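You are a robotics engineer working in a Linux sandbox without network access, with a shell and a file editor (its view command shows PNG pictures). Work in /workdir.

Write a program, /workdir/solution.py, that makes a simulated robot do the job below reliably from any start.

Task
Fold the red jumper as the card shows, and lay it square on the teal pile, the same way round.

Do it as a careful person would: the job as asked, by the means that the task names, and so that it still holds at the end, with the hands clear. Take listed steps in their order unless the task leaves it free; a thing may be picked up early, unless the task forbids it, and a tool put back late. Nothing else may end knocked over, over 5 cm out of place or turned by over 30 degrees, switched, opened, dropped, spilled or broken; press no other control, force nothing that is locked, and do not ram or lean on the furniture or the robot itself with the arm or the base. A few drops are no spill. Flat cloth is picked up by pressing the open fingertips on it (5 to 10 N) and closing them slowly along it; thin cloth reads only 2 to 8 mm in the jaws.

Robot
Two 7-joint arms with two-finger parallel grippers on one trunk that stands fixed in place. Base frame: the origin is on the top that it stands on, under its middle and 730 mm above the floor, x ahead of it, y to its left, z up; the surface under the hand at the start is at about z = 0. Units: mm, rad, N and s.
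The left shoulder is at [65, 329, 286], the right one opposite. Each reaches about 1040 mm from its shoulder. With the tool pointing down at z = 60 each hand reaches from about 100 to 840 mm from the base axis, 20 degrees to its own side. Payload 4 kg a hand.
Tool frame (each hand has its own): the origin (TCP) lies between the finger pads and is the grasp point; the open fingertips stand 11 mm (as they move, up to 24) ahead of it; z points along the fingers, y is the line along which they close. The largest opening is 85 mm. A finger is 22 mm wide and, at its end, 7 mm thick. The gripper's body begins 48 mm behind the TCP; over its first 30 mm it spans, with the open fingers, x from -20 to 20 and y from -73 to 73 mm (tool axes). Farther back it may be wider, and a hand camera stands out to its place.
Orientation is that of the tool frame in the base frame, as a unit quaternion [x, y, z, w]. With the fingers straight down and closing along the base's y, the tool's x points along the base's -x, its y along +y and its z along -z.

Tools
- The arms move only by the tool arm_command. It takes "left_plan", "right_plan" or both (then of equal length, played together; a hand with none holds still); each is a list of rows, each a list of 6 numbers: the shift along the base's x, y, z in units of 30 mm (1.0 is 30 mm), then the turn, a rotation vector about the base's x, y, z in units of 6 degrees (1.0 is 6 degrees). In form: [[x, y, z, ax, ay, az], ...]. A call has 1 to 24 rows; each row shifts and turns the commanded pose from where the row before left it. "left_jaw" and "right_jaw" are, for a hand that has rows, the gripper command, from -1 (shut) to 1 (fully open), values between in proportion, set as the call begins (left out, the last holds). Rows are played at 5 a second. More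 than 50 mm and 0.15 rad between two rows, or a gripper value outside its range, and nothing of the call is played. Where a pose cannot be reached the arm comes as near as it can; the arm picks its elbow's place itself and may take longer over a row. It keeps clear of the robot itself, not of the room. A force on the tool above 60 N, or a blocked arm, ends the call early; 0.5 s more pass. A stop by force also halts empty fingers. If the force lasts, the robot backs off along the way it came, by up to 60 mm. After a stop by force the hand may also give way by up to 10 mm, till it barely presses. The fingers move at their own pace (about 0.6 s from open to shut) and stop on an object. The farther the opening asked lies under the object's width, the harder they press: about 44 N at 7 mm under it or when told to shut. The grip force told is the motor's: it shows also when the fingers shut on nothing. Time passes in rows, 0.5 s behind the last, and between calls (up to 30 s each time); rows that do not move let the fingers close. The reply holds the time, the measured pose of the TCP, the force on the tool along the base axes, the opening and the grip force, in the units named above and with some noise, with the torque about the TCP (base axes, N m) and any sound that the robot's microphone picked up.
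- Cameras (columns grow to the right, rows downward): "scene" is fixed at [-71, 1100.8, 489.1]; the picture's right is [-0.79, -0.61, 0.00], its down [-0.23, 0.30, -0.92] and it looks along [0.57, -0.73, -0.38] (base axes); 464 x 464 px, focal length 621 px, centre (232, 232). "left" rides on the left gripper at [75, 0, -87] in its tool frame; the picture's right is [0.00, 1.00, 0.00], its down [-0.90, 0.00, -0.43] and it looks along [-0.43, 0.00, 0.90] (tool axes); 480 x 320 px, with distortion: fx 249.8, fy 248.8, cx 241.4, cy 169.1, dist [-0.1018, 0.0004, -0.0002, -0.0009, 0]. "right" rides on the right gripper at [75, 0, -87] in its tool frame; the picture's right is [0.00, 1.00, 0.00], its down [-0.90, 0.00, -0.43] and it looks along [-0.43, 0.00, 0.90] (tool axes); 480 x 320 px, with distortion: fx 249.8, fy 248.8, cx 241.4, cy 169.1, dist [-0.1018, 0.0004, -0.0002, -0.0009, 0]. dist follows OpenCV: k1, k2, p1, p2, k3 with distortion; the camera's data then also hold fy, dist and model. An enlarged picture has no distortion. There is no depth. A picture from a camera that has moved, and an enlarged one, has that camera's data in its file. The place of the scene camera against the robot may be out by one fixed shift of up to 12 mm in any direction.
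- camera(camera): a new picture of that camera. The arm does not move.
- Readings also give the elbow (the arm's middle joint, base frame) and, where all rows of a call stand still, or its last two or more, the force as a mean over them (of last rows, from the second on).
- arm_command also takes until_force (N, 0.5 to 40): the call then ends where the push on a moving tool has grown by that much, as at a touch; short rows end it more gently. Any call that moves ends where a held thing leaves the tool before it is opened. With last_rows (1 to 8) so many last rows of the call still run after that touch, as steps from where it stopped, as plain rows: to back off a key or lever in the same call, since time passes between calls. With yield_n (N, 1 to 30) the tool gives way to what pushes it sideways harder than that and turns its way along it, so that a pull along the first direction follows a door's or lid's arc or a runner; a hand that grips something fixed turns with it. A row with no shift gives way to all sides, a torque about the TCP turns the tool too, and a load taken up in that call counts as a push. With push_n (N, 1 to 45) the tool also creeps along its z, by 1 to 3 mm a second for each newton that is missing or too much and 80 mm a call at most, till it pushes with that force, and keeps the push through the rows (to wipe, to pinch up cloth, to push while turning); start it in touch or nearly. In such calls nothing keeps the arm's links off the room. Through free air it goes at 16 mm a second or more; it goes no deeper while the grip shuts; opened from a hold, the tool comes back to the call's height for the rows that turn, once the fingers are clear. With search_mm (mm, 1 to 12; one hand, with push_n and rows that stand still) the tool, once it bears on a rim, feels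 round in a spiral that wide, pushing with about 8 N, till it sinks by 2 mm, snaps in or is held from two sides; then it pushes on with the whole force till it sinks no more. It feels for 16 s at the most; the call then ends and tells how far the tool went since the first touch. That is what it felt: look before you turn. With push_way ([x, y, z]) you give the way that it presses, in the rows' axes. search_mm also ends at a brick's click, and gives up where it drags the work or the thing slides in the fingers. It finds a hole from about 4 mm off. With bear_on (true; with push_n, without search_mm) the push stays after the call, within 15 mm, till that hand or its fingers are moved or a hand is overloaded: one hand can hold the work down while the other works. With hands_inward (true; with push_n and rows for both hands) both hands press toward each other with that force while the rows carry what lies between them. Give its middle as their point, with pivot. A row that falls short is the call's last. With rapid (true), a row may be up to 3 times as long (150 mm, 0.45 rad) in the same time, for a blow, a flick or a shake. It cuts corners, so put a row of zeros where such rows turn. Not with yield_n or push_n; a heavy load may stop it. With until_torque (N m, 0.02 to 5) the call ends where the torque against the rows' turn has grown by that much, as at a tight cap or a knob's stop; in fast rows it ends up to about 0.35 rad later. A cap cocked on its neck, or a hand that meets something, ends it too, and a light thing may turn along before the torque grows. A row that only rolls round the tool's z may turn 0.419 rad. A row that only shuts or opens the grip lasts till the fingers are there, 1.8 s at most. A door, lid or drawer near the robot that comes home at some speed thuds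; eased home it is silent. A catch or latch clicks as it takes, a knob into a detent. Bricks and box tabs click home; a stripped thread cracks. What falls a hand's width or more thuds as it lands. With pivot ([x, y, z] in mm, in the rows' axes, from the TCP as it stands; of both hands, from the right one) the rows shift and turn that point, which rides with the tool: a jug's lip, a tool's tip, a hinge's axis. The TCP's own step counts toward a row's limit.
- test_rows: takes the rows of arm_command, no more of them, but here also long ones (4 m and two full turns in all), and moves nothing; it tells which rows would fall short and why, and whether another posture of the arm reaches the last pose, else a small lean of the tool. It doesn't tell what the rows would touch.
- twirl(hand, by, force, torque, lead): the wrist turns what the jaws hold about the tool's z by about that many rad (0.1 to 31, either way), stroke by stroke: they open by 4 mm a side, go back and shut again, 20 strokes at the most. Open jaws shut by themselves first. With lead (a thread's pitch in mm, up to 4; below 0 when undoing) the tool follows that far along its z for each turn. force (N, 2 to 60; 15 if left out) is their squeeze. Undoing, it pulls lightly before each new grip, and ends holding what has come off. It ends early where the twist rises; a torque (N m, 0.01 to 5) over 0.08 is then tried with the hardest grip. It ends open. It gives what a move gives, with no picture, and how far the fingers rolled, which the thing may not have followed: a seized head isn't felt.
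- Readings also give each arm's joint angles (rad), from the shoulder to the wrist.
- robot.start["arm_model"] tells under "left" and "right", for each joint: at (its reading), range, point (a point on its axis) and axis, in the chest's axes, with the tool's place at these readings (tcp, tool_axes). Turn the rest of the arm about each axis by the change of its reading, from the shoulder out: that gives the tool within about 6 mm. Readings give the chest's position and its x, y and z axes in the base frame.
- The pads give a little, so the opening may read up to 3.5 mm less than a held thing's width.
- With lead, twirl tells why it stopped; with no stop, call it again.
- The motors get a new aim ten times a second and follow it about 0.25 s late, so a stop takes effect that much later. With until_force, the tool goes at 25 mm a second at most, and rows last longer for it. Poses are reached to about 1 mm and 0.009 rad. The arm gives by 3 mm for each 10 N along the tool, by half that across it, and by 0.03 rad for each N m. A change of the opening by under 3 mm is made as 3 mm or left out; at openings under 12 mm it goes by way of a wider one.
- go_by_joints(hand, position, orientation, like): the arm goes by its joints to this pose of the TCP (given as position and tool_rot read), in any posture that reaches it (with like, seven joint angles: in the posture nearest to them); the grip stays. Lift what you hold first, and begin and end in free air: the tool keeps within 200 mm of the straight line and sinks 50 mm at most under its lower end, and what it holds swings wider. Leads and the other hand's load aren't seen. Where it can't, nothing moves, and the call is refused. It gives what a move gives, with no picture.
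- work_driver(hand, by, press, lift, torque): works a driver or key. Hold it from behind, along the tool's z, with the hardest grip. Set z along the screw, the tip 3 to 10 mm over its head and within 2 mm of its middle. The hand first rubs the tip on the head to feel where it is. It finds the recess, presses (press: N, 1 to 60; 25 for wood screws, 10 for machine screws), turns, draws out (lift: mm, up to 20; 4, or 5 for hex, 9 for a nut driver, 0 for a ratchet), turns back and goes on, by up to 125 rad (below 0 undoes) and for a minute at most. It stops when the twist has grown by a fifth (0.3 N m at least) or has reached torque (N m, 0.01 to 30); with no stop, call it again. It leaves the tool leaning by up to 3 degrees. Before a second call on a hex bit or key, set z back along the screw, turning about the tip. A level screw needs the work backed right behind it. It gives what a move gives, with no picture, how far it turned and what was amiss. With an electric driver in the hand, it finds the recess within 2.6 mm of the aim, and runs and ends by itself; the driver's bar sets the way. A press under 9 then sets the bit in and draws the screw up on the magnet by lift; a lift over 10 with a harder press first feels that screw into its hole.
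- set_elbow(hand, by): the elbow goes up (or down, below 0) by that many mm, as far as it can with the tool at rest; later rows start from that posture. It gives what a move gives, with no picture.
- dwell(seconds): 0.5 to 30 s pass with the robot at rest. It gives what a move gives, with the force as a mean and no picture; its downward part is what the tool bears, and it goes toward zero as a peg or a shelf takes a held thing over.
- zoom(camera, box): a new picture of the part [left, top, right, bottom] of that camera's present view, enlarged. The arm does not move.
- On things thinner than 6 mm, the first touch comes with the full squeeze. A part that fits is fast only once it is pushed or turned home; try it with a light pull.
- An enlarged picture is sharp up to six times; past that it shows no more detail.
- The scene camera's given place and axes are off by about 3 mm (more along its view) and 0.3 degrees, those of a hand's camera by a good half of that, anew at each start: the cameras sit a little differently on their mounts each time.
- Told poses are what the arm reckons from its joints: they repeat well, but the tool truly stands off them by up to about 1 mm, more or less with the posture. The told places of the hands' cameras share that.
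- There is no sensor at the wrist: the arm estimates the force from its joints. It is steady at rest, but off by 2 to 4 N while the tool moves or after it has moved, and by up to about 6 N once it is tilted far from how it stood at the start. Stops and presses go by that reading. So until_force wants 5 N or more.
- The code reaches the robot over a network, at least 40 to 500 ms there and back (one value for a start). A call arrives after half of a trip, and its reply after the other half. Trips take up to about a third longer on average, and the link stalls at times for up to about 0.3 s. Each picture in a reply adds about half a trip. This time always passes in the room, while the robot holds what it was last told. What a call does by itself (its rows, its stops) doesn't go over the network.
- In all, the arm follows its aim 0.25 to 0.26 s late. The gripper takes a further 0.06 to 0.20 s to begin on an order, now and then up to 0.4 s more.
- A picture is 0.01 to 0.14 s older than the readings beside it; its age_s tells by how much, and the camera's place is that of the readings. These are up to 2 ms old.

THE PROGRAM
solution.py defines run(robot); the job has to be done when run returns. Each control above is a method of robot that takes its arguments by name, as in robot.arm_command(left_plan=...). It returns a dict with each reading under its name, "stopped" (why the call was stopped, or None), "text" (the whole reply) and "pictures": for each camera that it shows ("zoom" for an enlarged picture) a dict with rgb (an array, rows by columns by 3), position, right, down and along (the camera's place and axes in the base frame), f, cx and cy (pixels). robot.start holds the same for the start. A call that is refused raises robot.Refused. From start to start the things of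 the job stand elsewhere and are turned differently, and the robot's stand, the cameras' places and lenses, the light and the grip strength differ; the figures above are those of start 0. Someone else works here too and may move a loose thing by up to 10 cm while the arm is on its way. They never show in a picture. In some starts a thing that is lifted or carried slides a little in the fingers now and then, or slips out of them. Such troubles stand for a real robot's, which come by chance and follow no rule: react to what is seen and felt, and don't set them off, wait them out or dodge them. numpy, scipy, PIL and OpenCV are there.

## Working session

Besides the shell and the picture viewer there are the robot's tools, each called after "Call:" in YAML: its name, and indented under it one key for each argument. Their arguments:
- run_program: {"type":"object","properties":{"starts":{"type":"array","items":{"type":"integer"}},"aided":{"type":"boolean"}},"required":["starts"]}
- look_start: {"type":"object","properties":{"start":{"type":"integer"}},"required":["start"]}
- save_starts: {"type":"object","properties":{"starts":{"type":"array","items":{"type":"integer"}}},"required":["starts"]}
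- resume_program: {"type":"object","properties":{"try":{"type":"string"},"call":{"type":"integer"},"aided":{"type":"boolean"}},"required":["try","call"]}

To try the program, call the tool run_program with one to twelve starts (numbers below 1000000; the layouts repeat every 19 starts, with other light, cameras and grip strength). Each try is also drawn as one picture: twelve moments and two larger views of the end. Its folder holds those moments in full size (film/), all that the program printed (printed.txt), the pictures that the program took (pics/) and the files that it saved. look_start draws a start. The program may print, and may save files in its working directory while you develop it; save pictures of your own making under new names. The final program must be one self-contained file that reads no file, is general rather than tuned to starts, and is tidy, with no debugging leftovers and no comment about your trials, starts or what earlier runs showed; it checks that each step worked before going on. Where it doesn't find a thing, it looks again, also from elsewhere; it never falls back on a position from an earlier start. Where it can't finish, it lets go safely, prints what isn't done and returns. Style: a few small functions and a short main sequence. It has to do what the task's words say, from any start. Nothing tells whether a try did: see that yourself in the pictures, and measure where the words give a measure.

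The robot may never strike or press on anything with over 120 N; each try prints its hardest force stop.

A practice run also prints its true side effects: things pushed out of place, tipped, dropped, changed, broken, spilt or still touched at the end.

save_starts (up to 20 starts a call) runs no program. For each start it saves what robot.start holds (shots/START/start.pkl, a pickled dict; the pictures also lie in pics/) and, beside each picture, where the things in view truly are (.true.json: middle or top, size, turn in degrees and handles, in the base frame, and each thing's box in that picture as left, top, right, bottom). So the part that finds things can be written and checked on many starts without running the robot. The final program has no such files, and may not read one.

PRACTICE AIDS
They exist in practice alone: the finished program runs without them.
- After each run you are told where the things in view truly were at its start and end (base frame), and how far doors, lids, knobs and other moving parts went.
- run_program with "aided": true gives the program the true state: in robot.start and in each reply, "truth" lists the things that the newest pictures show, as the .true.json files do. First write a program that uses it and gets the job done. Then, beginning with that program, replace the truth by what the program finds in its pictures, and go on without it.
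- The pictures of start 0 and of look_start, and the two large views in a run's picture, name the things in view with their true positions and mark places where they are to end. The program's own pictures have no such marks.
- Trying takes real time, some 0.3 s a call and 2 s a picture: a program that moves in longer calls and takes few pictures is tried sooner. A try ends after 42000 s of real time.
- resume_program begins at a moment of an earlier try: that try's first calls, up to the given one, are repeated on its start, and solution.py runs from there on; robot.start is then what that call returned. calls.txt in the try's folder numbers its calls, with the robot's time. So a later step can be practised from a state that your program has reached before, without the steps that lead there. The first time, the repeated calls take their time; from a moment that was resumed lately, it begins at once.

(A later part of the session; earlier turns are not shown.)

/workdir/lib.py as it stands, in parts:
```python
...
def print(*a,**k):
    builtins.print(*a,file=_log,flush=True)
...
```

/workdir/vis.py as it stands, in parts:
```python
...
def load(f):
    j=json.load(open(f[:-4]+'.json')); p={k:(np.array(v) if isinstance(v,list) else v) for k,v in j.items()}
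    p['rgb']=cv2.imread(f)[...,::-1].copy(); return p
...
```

```bash
cd /workdir && cut -c1-420 runs/028_start463/log.txt | head -50; echo; grep -n 'TROUBLE\|elbow\|REFUSED' runs/029_start504/log.txt | cut -c1-400; cat my/dry.py
```

```text
variant {'half': 308, 'z1': 180, 'hem_a': 24, 'spread': 3, 'pull': 20, 'flip_z': 6, 'cuff_v': 38, 'sweep': 32, 'land': 24, 'bite': 36, 'tilt': 7, 'press': 1.5, 'apart': 66, 'corner': 16, 'lag': 11, 'twist': 0, 'down': -108, 'more': 0, 'roll': -45, 'out_z': 61, 'out_roll': -12, 'line': 7, 'draw_u': 25, 'draw_z': 56.5, 'pat_u': -55, 'pat_z': 59} card [372. 472.] pile [185.9 496.9] 7.04245138168335 y -10.0
[heap] t=29.1 real=26 l:[374, 211, 181, 90, 0, 0] F[-1, 0, 0] w40.5 sw8 r:[373, -10, 180, -90, 0, 0] F[0, -1, -1] w40.0 sw-2
    tips [353.4 153. ] [431.4  -0.1] [ 18.6 -24.7]
    elbow left 2 -> -12 [361. 159. 383.] drift [2.]
    elbow right 1 -> -15 [441.   3. 383.] drift [0.]
[down] t=51.3 real=91 l:[362, 157, 4, -93, 0, 0] F[0, 2, 14] w31.3 sw-13 r:[441, 6, 3, -40, 0, 0] F[1, 0, 6] w29.9 sw-12
[shut] t=53.0 real=201 l:[362, 157, 4, -93, 0, 0] F[-3, 2, 11] w2.7 sw-13 r:[441, 5, 4, -40, 0, 0] F[-1, -2, 5] w6.8 sw-11
    truth centre=[357, 73, 23] own_corners=[[363, 174, 6], [455, -4, 3], [385, 33, 9], [302, 60, 3]] neck=[419, 104, 2] top_z=87 0.19
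    elbow right -11 -> -18 [357. -61. 476.] drift [6.]
    elbow right -11 -> -21 [ 287. -140.  526.] drift [9.]
[up] t=67.1 real=946 l:[214, 358, 330, 90, 0, -1] F[0, -4, -1] w2.4 sw32 r:[215, -310, 330, 90, 0, 0] F[1, 2, -3] w4.4 sw45
    elbow left -10 -> 15 [215. 490. 295.] drift [-6.]
   TROUBLE arm_command None ['left hand out of reach, approached as far as the arm can: row 5 (row 5: joint 4 at its end (1 is at the shoulder); short by 3.0 mm and 0.105 rad)'] [([313.1, 337.5, 41.1], [-0.335, 0.494, -0.29, 2.527, 0.789, 0.105, -1.92], [245.1, 400.0, 657.0]), ([316.0, -286.0, 41.7], [0.361, 0.485, 0.262, 2.459, -0.534, 0.244, 2.313], [247.0, -264.9, 657.0])]
   TROUBLE arm_command None ['left hand out of reach, approached as far as the arm can: row 1 (row 1: joint 4 at its end (1 is at the shoulder); short by 3.0 mm and 0.122 rad)'] [([312.9, 337.7, 41.5], [-0.374, 0.497, -0.326, 2.529, 0.869, 0.11, -1.991], [242.9, 407.9, 655.9]), ([315.8, -286.0, 41.8], [0.363, 0.485, 0.262, 2.459, -0.534, 0.244, 2.313], [247.0, -264.9, 657.0])]
[drawn] t=82.2 real=1512 l:[315, 336, 18, 70, 4, -4] F[-1, -2, 2] w2.0 sw10 r:[316, -286, 18, 110, 0, 0] F[-2, 1, 1] w4.1 sw-6
   TROUBLE arm_command None ['left hand out of reach, approached as far as the arm can: row 1 (row 1: joint 4 at its end (1 is at the shoulder); short by 3.0 mm and 0.122 rad)'] [([313.5, 337.8, 41.8], [-0.426, 0.508, -0.382, 2.529, 1.011, 0.124, -2.128], [242.1, 419.1, 655.0]), ([316.1, -286.9, 41.8], [0.353, 0.485, 0.257, 2.461, -0.536, 0.243, 2.318], [247.0, -266.9, 657.0])]
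   TROUBLE arm_command None ['left hand out of reach, approached as far as the arm can: row 1 (row 1: joint 4 at its end (1 is at the shoulder); short by 3.0 mm and 0.122 rad)'] [([314.0, 338.3, 41.9], [-0.497, 0.524, -0.463, 2.529, 1.166, 0.152, -2.276], [240.0, 435.0, 652.0]), ([316.1, -286.9, 41.8], [0.353, 0.485, 0.257, 2.461, -0.536, 0.243, 2.318], [247.0, -266.9, 657.0])]
   TROUBLE arm_command stopped in row 5 (left hand): the arm was blocked (upper arm on something outside); the commanded pose is now the measured one [] [([323.3, 338.8, 53.1], [-0.197, 0.583, -0.536, 2.32, 0.848, 0.658, -2.292], [283.0, 381.0, 639.0]), ([316.0, -287.0, 44.5], [0.365, 0.475, 0.271, 2.459, -0.527, 0.255, 2.309], [243.0, -265.9, 658.9])]
Traceback (most recent call last):
  File "solution.py", line 877, in run
    fold_jumper(arms)
    ~~~~~~~~~~~^^^^^^
  File "solution.py", line 855, in fold_jumper
    points = repeat(arms, line, None, lay_out, lay_out_fault)
  File "solution.py", line 749, in repeat
    points = frame.local(look(arms, frame.origin[1]))
                         ~~~~^^^^^^^^^^^^^^^^^^^^^^^
  File "solution.py", line 524, in look
    arms.move({h: way[part] for h, way in ways.items()}, jaw=40)
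    ~~~~~~~~~^^^^^^^^^^^^^^^^^^^^^^^^^^^^^^^^^^^^^^^^^^^^^^^^^^^
  File "solution.py", line 292, in move
    raise Trouble(f"a move ended {miss:.0f} mm short ({self.state['stopped'] or 'out of reach'})")
<run_path>.Trouble: a move ended 34 mm short (stopped in row 5 (left hand): the arm was blocked (upper arm on something outside); the commanded pose is now the measured one)

    elbow left 18 -> 60 [351. 269. 354.] drift [0.]
   TROUBLE set_elbow stopped (left hand): the arm was blocked; the commanded pose is now the measured one ['left hand out of reach, approached as far as the arm can: row 1'] [([328.2, 338.0, 59.8], [-0.279, 0.597, -0.667, 2.316, 0.922, 0.724, -2.375], [282.2, 400.9, 635.9]), ([316.1, -286.7, 44.5], [0.365, 0.475, 0.271, 2.459, -0.527, 0.255, 2.309], [243.0, -265.9, 658.9])]
    elbow left 22 -> 12 [333. 266. 494.] drift [-11.]
    elbow right -6 -> -18 [ 301. -288.  504.] drift [9.]

7:    elbow right 8 -> -12 [ 329. -147.  583.] drift [-5.]
8:    elbow right -4 -> -15 [ 329. -221.  602.] drift [5.]
9:    elbow right 0 -> -12 [ 329. -250.  604.] drift [1.]
10:   TROUBLE arm_command stopped in row 4 (right hand): the arm was blocked (upper arm on something outside); the commanded pose is now the measured one [] [([161.3, 365.2, 342.7], [0.11, -0.077, 0.23, 1.972, 0.079, 1.805, -1.447], [29.9, 338.9, 705.0]), ([160.9, -243.8, 341.2], [1.815, -0.271, 1.225, 1.969, -0.059, 1.735, 0.885], [95.0, -431.0, 693.1])]
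14:    elbow right 22 -> -12 [ 329. -277.  604.] drift [0.]
16:    elbow right -2 -> -12 [ 327. -249.  596.] drift [0.]
17:    elbow right 24 -> -12 [ 372. -254.  346.] drift [-3.]
21:    elbow right 1 -> -21 [293. -98. 683.] drift [10.]
27:    elbow left 2 -> -24 [567.  99. 377.] drift [2.]
28:    elbow right 20 -> -36 [ 567. -109.  377.] drift [14.]
34:    elbow right 8 -> -15 [542.  96. 440.] drift [4.]
37:    elbow right -21 -> -36 [510. -95. 310.] drift [26.]
39:   TROUBLE arm_command stopped in row 2 (right hand): the arm was blocked (upper arm on something outside); the commanded pose is now the measured one [] [([286.1, 30.8, 38.7], [1.19, 0.796, 0.091, 1.761, 0.243, 0.963, -1.339], [176.9, 51.9, 580.0]), ([558.2, 36.1, 33.5], [0.497, 0.853, 0.019, 1.648, -0.871, 0.41, 0.298], [341.1, -183.0, 562.0])]
41:    elbow right 1 -> -12 [ 287. -120.  712.] drift [-2.]
44:    elbow right 2 -> -12 [ 288. -122.  503.] drift [-5.]
46:    elbow left 0 -> -12 [ 495. -138.  423.] drift [-6.]
49:    elbow left -23 -> -36 [499.  75. 307.] drift [27.]
51:    elbow left 2 -> 42 [499.  76. 307.] drift [0.]
52:    elbow right 1 -> -12 [ 287. -120.  712.] drift [-3.]
55:    elbow right 1 -> -18 [ 287. -120.  502.] drift [8.]
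57:    elbow right 18 -> -36 [ 287. -355.  554.] drift [35.]
60:    elbow left 11 -> -15 [533. -38. 446.] drift [5.]
62:    elbow right 0 -> -12 [ 287. -120.  712.] drift [3.]
65:    elbow right 1 -> -15 [ 286. -119.  502.] drift [6.]
70:    elbow right 1 -> -12 [ 287. -120.  712.] drift [-0.]
73:    elbow right 2 -> -30 [ 285. -122.  503.] drift [21.]
75:    elbow left 6 -> -24 [579. 119. 446.] drift [7.]
76:    elbow right -19 -> -27 [ 579. -121.  379.] drift [0.]
80:    elbow right 0 -> -12 [ 287. -120.  712.] drift [0.]
83:    elbow right 2 -> -12 [ 286. -120.  502.] drift [-9.]
87:    elbow right 1 -> -15 [222. -86. 378.] drift [3.]
"""dry run of solution.py against a fake robot with made-up silhouettes: dry.py layout..."""
import sys,os,json,glob; sys.path.insert(0,'/workdir'); sys.path.insert(0,'/workdir/my')
import numpy as np, pickle, cv2
from scipy.spatial.transform import Rotation as Rot
import solution as S
from heaps import truth
LAY={0:(558,605,288,612,-74),1:(610,670,336,649,-54),2:(554,309,273,418,-115),3:(605,410,326,434,-102),4:(411,722,122,725,-71),5:(557,318,288,343,-71),6:(614,325,331,268,-66),7:(459,474,186,491,-83),8:(613,417,334,461,-109),9:(610,702,330,678,-81),10:(508,684,228,646,-123),11:(607,362,336,388,-93),12:(555,346,272,388,-111),13:(606,684,328,644,-90),14:(561,670,278,641,-123),15:(606,446,320,398,-109),16:(604,428,323,444,-90),17:(610,620,329,684,-115),18:(563,459,285,397,-97)}
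class Fake:
    class Refused(Exception): pass
    def __init__(s,k):
        s.start=pickle.load(open(f'/workdir/shots/{k}/start.pkl','rb')); s.st=dict(s.start); s.n=0; s.sw={h:0 for h in S.HANDS}; s.said=-9; s.L=LAY[k]
    def out(s): s.st['stopped']=None; return dict(s.st)
    def fix(s,h):
        p=np.array(s.st[h+'_position']); R=Rot.from_quat(s.st[h+'_tool_rot']); w=p-R.apply([0,0,310]); a=S.Arms(s); a.state=s.st
        j=S.joint_angles(h,w,R,s.sw[h]); s.st[h+'_joint angles']=j.round(2).tolist(); s.st[h+'_elbow']=S.elbow_at(h,w,s.sw[h]).round().tolist(); d=np.linalg.norm(w-S.shoulder(h))
        o=S.OTHER[h]; ow=np.array(s.st[o+'_position'])-Rot.from_quat(s.st[o+'_tool_rot']).apply([0,0,310])
        def line(h,w): e=np.array(s.st[h+'_elbow']); return np.vstack([np.linspace(e,w,8),np.linspace(w,np.array(s.st[h+'_position'])*0.7+0.3*w,6)])
        gap=S.length(line(h,w)[:,None]-line(o,ow)[None]).min()
        cam=p+R.apply([75,0,-87]); cx,cy=s.L[:2]; near=[q.round() for q in (cam,*np.linspace(p,w,6)[1:]) if (q[2]<300 and abs(q[1]-cy)<255 and q[0]>cx-76+0.5*q[2]-50) or q[0]>cx+135-(22 if q is cam else 55)]
        e=np.array(s.st[h+'_elbow']); arm=np.vstack([np.linspace(S.shoulder(h),e,8),np.linspace(e,w,10)]); shelf=np.hypot(np.maximum(cx+135-250-arm[:,0],0),np.maximum(608-arm[:,2],0))
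        if shelf[7]<72 or shelf.min()<52: near.append(f'shelf {shelf[7]:.0f} {shelf.min():.0f}')
        if e[1]<cy-1052: near.append(f'side {e}')
        if os.environ.get('TRACE') and int(os.environ['TRACE'])>s.n>20 and s.n%2==0 and h==os.environ.get('H','right'): print(s.n,h,p.round(),w.round(),e,round(s.sw[h]),np.array2string(j,precision=2),round(shelf.min()))
        if (d>733 or d<250 or j[5]>2 or gap<125 or near) and s.n>s.said+5: s.said=s.n; print('   KIN',h,p.round(),w.round(),round(d),np.array2string(j,precision=2),'gap',round(gap),near)
    def go_by_joints(s,hand,position,orientation,like):
        s.st[hand+'_position']=position; s.st[hand+'_tool_rot']=orientation; a=S.Arms(s); a.state=s.st; p=a.pose(hand)
        s.sw[hand]=min(range(-30,70,3),key=lambda w:abs(S.joint_angles(hand,S.wrist_at(p),S.rotation(p),w)-like)[:4].sum()); s.fix(hand); return s.out()
    def set_elbow(s,hand,by):
        a=S.Arms(s); a.state=s.st; w=S.wrist_at(a.pose(hand)); z=s.st[hand+'_elbow'][2]+by; k=1 if s.sw[hand]>=0 else -1
        s.sw[hand]=k*min(range(10,90),key=lambda q:abs(S.elbow_at(hand,w,k*q)[2]-z)); s.fix(hand); return s.out()
    def arm_command(s,**a):
        n=len(a.get('left_plan',a.get('right_plan'))); assert 1<=n<=24
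        for h in S.HANDS:
            if h+'_jaw' in a: s.st[h+'_width']=max((a[h+'_jaw']+1)*42.5,7)
        for i in range(n):
            s.n+=1
            for h in S.HANDS:
                if h+'_plan' in a:
                    r=np.array(a[h+'_plan'][i]); assert np.linalg.norm(r[:3])*30<=50 and np.radians(np.linalg.norm(r[3:])*6)<=0.15,r
                    p0,R0=np.array(s.st[h+'_position']),Rot.from_quat(s.st[h+'_tool_rot']); R1=Rot.from_rotvec(r[3:]*6,degrees=True)*R0
                    s.sw[h]=float(S.drifting(h,np.array([p0-R0.apply([0,0,310]),p0+r[:3]*30-R1.apply([0,0,310])]),Rot.concatenate([R0,R1]),s.sw[h])[-1,0])
                    s.st[h+'_position']=(s.st[h+'_position']+r[:3]*30).tolist(); s.st[h+'_tool_rot']=(Rot.from_rotvec(r[3:]*6,degrees=True)*Rot.from_quat(s.st[h+'_tool_rot'])).as_quat().tolist(); s.fix(h)
        return s.out()
    def dwell(s,seconds): return s.out()
    def camera(s,camera): return s.start
def shape(polys,o):
    m=np.zeros(S.GRID.shape[:2],np.uint8)
    for p in polys: cv2.fillPoly(m,[((np.array(p)+o-S.GRID[0,0])/2)[:,::-1].round().astype(np.int32)],1)
    return S.GRID[m>0]
def patch(k):
    L=LAY[k]; t=truth(k); c=np.array(t['centre'][:2]); oc=np.array(t['own_corners'])[:,:2]; H=S.Frame(c,S.bearing(oc[0]-oc[1])-90)
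    S.find_card=lambda p,n=None:np.array([L[0]-88.,L[1]]); S.find_pile=lambda p:S.Frame(L[2:4],L[4]+90)
    S.find_tip=lambda pts,way:H.at(34,71) if way>0 else H.at(32,-100)
    def half(k,st):
        b={0:[(0,0),(0,40),(42,148),(150,148),(355,129),(355,0)],1:[(0,0),(0,40),(20,87),(355,87),(355,0)]}[min(st,1)]
        s={0:[[(42,148),(150,148),(180,330),(140,340)]],1:[[(60,80),(170,80),(150,280),(110,280)]],2:[]}[st]
        return [[(u,k*v) for u,v in p] for p in [b]+s]
    seq=[[[(-55,129),(-55,-129),(150,-148),(150,148)],[(100,-330),(140,-330),(140,330),(100,330)]]]+[half(1,a)+half(-1,b) for a,b in ((0,0),(1,0),(1,1),(2,1),(2,2))]+[[[(0,40),(10,88),(185,88),(185,-88),(10,-88),(0,-40)]]]
    def look(arms,y,level=8):
        real_look(arms,y,level); return shape(seq.pop(0),[min(arms.wall-425,260)+int(os.environ.get('DX',0)),y])
    S.look=look; S.report=lambda *a:None; _b=[(-20,8),(7,0)]; S.find_band=lambda *a:_b.pop(0)
    lp=S.largest_patch
real_look=S.look; lp=S.largest_patch
if __name__=='__main__':
    if os.environ.get('Q'): S.log=lambda *a:None
    for k in map(int,sys.argv[1:]):
        print('=====',k); patch(k); f=Fake(k); S.run(f); print('rows',f.n)
```

```bash
cd /workdir && cut -c1-260 runs/029_start524/log.txt | head -60; cat src/x_air.py; python3 - <<'E'
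import pickle,glob
f=sorted(glob.glob('/workdir/shots/*/start.pkl'))[0]; d=pickle.load(open(f,'rb'))
for h in ('left','right'):
    m=d['arm_model'][h]
    print(h,[j['range'] for j in m['joints']] if 'joints' in m else m)
E
```

```text
variant {'taut': 2.6, 'drop': 'right', 'stretch': 6, 'comb': 5, 'hem_a': 24, 'spread': 3, 'pull': 20, 'flip_z': 6, 'cuff_v': 38, 'sweep': 32, 'land': 24, 'bite': 36, 'tilt': 7, 'press': 1.5, 'apart': 66, 'corner': 16, 'lag': 11, 'down': -108, 'more': 0, 'roll'
[heap] t=34.6 real=23 l:[450, 104, 180, 90, 0, 0] F[0, 0, 1] w39.9 sw4 r:[451, -116, 180, -90, 0, 0] F[0, -1, 0] w40.3 sw-2
    tips [419.4  64.7] [511.9 -82.7] [14.9 -3.4]
[down] t=52.5 real=52 l:[429, 70, 4, -88, 0, 0] F[-2, 0, 10] w30.4 sw2 r:[521, -76, 3, -34, 0, 0] F[2, -1, 6] w30.7 sw1
[shut] t=54.3 real=99 l:[428, 70, 4, -88, 0, 0] F[-2, -1, 9] w2.6 sw2 r:[522, -77, 3, -35, 0, 0] F[3, -1, 7] w6.9 sw1
    truth centre=[431, -15, 23] own_corners=[[429, 87, 5], [533, -83, 6], [462, -52, 9], [377, -32, 3]] neck=[490, 22, 1] top_z=87 0.19
[slack] t=61.6 real=258 l:[146, 258, 326, 90, -48, 0] F[2, -2, 2] w2.3 sw-7 r:[146, -358, 325, 90, -48, 0] F[-1, 0, 0] w5.0 sw4
      left [0.787, 0.171, 0.67, 1.936, -0.168, 1.908, -1.634] [117.8, 281.1, 699.8]
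      right [-0.288, 0.157, -0.236, 1.93, 0.073, 1.897, 1.606] [119.9, -354.1, 702.0]
<run_path>.Trouble: the jumper slipped out of the fingers
[look] t=90.3 real=540 l:[350, 45, 379, 90, 0, 6] F[-1, 2, 1] w40.3 sw5 r:[350, -214, 380, -90, 0, -6] F[-1, 0, 1] w39.9 sw2
    truth centre=[262, 9, 14] own_corners=[[368, 237, 17], [143, -250, 12], [175, -35, 1], [388, 43, 1]] neck=[284, -35, 2] top_z=63 0.39
    spread fault 135.0 160:137/-164 220:167/65 280:157/63 340:121/69 ends 112 434
[heap] t=94.3 real=544 l:[290, 160, 180, 90, 0, 0] F[0, 0, 2] w40.3 sw2 r:[291, -59, 181, -88, 0, 0] F[-1, 0, 0] w39.9 sw8
    tips [383.  249.9] [ 140.9 -179.4] [-28.6 -15.2]
[heap] t=96.5 real=546 l:[262, 275, 180, 90, 0, 0] F[-1, 0, 1] w40.3 sw1 r:[262, -205, 180, -90, 0, 1] F[0, 1, 1] w39.9 sw0
    tips [244.8  70.4] [ 140.  -238.4] [ -69.6 -119.3]
[heap] t=99.4 real=548 l:[193, 97, 180, 77, 0, 0] F[0, 1, 2] w40.3 sw3 r:[193, -263, 180, -90, 0, 0] F[2, 2, 1] w39.9 sw-4
    tips [384.  173.2] [ 139.9 -239.5] [69.6 50.9]
[heap] t=102.0 real=551 l:[261, 197, 180, 90, 0, 0] F[-1, -1, 2] w40.3 sw1 r:[262, -265, 180, -90, 0, 0] F[0, 1, 0] w39.9 sw0
    tips [385.2 248.2] [320.2 -22.8] [ 90.7 145.9]
[heap] t=105.0 real=553 l:[353, 274, 180, 90, 0, 0] F[-1, 0, 2] w40.3 sw1 r:[353, -48, 181, -90, 0, 0] F[1, 1, 2] w39.9 sw8
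    tips [381.6 245.8] [ 143.7 -171.7] [-90.  -75.7]
<run_path>.Trouble: the cuffs were not found
[look] t=112.8 real=559 l:[351, 45, 381, 90, 0, 6] F[-1, -1, 1] w40.3 sw7 r:[350, -214, 380, -90, 0, -6] F[1, 0, 0] w39.9 sw2
    truth centre=[262, 9, 14] own_corners=[[368, 237, 17], [143, -250, 12], [175, -35, 1], [388, 43, 1]] neck=[284, -35, 2] top_z=63 0.39
    spread fault 135.0 160:137/-164 220:167/65 280:157/63 340:121/69 ends 112 434
[heap] t=117.5 real=563 l:[291, 160, 181, 90, 0, 0] F[0, -1, 2] w40.3 sw2 r:[291, -60, 181, -89, 0, 0] F[0, 0, 1] w39.9 sw7
    tips [384.5 249.4] [ 140.7 -179.4] [-28.1 -15.5]
[heap] t=120.3 real=565 l:[262, 274, 180, 90, 0, 0] F[0, -2, 1] w40.3 sw1 r:[262, -204, 180, -90, 0, 0] F[1, 0, -1] w39.9 sw1
    tips [243.1  71.6] [ 140.  -239.4] [ -71.  -118.9]
[heap] t=123.1 real=568 l:[192, 98, 179, 78, 0, 0] F[1, -1, 2] w40.3 sw3 r:[192, -264, 180, -90, 0, 0] F[0, -1, 0] w39.9 sw-4
    tips [398.6 174.7] [ 139.9 -239.6] [77.7 51.4]
[heap] t=125.7 real=570 l:[269, 200, 180, 90, 0, 0] F[-1, -1, 0] w40.3 sw1 r:[268, -265, 180, -90, 0, 0] F[-1, 0, 1] w39.9 sw0
    tips [384.8 247.9] [323.5 -24.9] [ 84.9 144. ]
[heap] t=128.7 real=572 l:[353, 271, 180, 90, 0, 0] F[0, 0, 2] w40.3 sw1 r:[354, -49, 180, -90, 0, 0] F[0, 0, 1] w39.9 sw7
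    tips [381.  245.1] [ 143.6 -171.9] [-91.9 -74.9]
<run_path>.Trouble: the cuffs were not found
[look] t=136.7 real=578 l:[350, 44, 380, 90, 0, 6] F[0, 0, 2] w40.3 sw8 r:[350, -215, 380, -90, 0, -6] F[1, 0, 0] w39.9 sw2
    truth centre=[262, 9, 14] own_corners=[[368, 237, 17], [143, -250, 12], [175, -35, 1], [388, 43, 1]] neck=[284, -35, 2] top_z=63 0.39
    spread fault 137.0 160:138/-163 220:168/65 280:158/64 340:122/71 ends 112 436
Traceback (most recent call last):
  File "solution.py", line 919, in run
    fold_jumper(arms)
    ~~~~~~~~~~~^^^^^^
  File "solution.py", line 898, in fold_jumper
    points = repeat(arms, line, None, spread, spread_fault) + line.origin
             ~~~~~~^^^^^^^^^^^^^^^^^^^^^^^^^^^^^^^^^^^^^^^^
  File "solution.py", line 799, in repeat
    raise Trouble(f"the step '{step.__name__.replace('_', ' ')}' did not work")
<run_path>.Trouble: the step 'spread' did not work

def _shape(polys,o):
    m=np.zeros(GRID.shape[:2],np.uint8)
    for p in polys: cv2.fillPoly(m,[((np.array(p)+o-GRID[0,0])/2)[:,::-1].round().astype(np.int32)],1)
    return GRID[m>0]
def _half(k,st):
    b={0:[(0,0),(0,40),(42,148),(150,148),(355,129),(355,0)],1:[(0,0),(0,40),(20,87),(355,87),(355,0)]}[min(st,1)]
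    s={0:[[(42,148),(150,148),(180,330),(140,340)]],1:[[(60,80),(170,80),(150,280),(110,280)]],2:[]}[st]
    return [[(u,k*v) for u,v in p] for p in [b]+s]
_seq=[[[(-55,129),(-55,-129),(150,-148),(150,148)],[(100,-330),(140,-330),(140,330),(100,330)]]]+[_half(1,a)+_half(-1,b) for a,b in ((0,0),(1,0),(1,1),(2,1),(2,2))]+[[[(0,40),(10,88),(185,88),(185,-88),(10,-88),(0,-40)]]]
_look=look
def look(arms,y,level=8):
    arms.picture=lambda c:arms.robot.start['pictures'][c]
    _look(arms,y,level); del arms.picture
    return _shape(_seq.pop(0) if len(_seq)>1 else _seq[0],[min(430,arms.wall-275)+25-(175 if START<57 else 140),y])
_pinch=pinch
def pinch(arms,grips,width,inward=(0,0),press=0.5):
    arms.width=lambda h:3; _pinch(arms,grips,width,inward,press); del arms.width; log(arms,'pinched',True)
def check_held(*a): pass
_let_go=let_go
def let_go(arms,*a): log(arms,'laid',True); _let_go(arms,*a); log(arms,'gone',True)
_cuffs=locate_cuffs
def locate_cuffs(arms):
    g=_cuffs(arms); c=(g['left']+g['right'])[:2]/2-[40,0]; y=clear_line(arms,arms.pile).origin[1]
    arms.move({'left':pose((arms.wall-360,c[1]+250),200,45),'right':pose(c,150,0)},jaw=85)
    arms.move({'right':pose(c,8,0)}); arms.hold(['right'],0); log(arms,'heap held')
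    x=min(c[0],arms.wall-260)
    arms.move({'right':[pose((x,c[1]-100),130,0),pose((x,max(y-520,arms.card[1]-1030)),130,0)]}); arms.hold(['right'],85)
    arms.move({'right':pose((arms.wall-350,y-450),260,0)}); arms.robot.dwell(seconds=2); arms.picture('scene')
    arms.move({h:pose(g[h][:2],180,outward(h,g[h][:2])) for h in HANDS})
    return g
_pile=locate_pile
def locate_pile(arms): arms.pile=_pile(arms); return arms.pile
def snap(*a): pass
def report(arms,*a): log(arms,'end')
def show_truth(a): pass
_b=[(-20,8),(7,0)]
def find_band(*a): return _b.pop(0)
left {'at': [1.83975, -0.53477, 1.09258, 1.76191, 0.47072, 1.63869, 2.36422], 'range': [[-3.05433, 3.05433], [-2.19911, 2.19911], [-3.05433, 3.05433], [0.03491, 2.53073], [-3.05433, 3.05433], [-2.04204, 2.04204], [-3.05433, 3.05433]], 'point': [[60.0, 330.0, -128.3], [65.2, 328.6, 0.0], [99.8, 430.3, 181.0], [124.2, 529.7, 364.9], [268.3, 380.0, 381.8], [343.6, 305.7, 388.9], [343.3, 305.7, 221.4]], 'axis': [[0.0, 0.0, -1.0], [0.9641, -0.2657, 0.0], [0.1354, 0.4914, 0.8603], [0.6466, 0.6141, -0.4525], [0.7114, -0.6996, 0.067], [0.7012, 0.713, 0.0], [-0.0007, 0.0006, -1.0]], 'slides': [False, False, False, False, False, False, False], 'tcp': [343.2, 305.8, 79.4], 'tool_axes': [[-1.0, -0.0002, 0.0007], [-0.0002, 1.0, 0.0006], [-0.0007, 0.0006, -1.0]]}
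right {'at': [0.65624, 0.29967, -0.11711, 1.51372, 0.03526, 1.33081, 2.36527], 'range': [[-3.05433, 3.05433], [-2.19911, 2.19911], [-3.05433, 3.05433], [0.03491, 2.53073], [-3.05433, 3.05433], [-2.04204, 2.04204], [-3.05433, 3.05433]], 'point': [[60.0, -330.0, -128.3], [63.3, -334.3, 0.0], [116.4, -301.4, 201.0], [161.2, -258.9, 402.3], [301.1, -112.4, 352.8], [374.4, -40.2, 327.6], [374.1, -40.1, 160.1]], 'axis': [[0.0, 0.0, 1.0], [-0.6102, 0.7923, 0.0], [-0.2339, -0.1802, -0.9554], [-0.6945, 0.7187, 0.0345], [-0.6927, -0.6808, 0.2382], [-0.7009, 0.7132, 0.0002], [0.0006, 0.0002, 1.0]], 'slides': [False, False, False, False, False, False, False], 'tcp': [374.1, -40.2, 18.1], 'tool_axes': [[-1.0, -0.0004, 0.0006], [-0.0004, 1.0, -0.0002], [-0.0006, -0.0002, -1.0]]}
```

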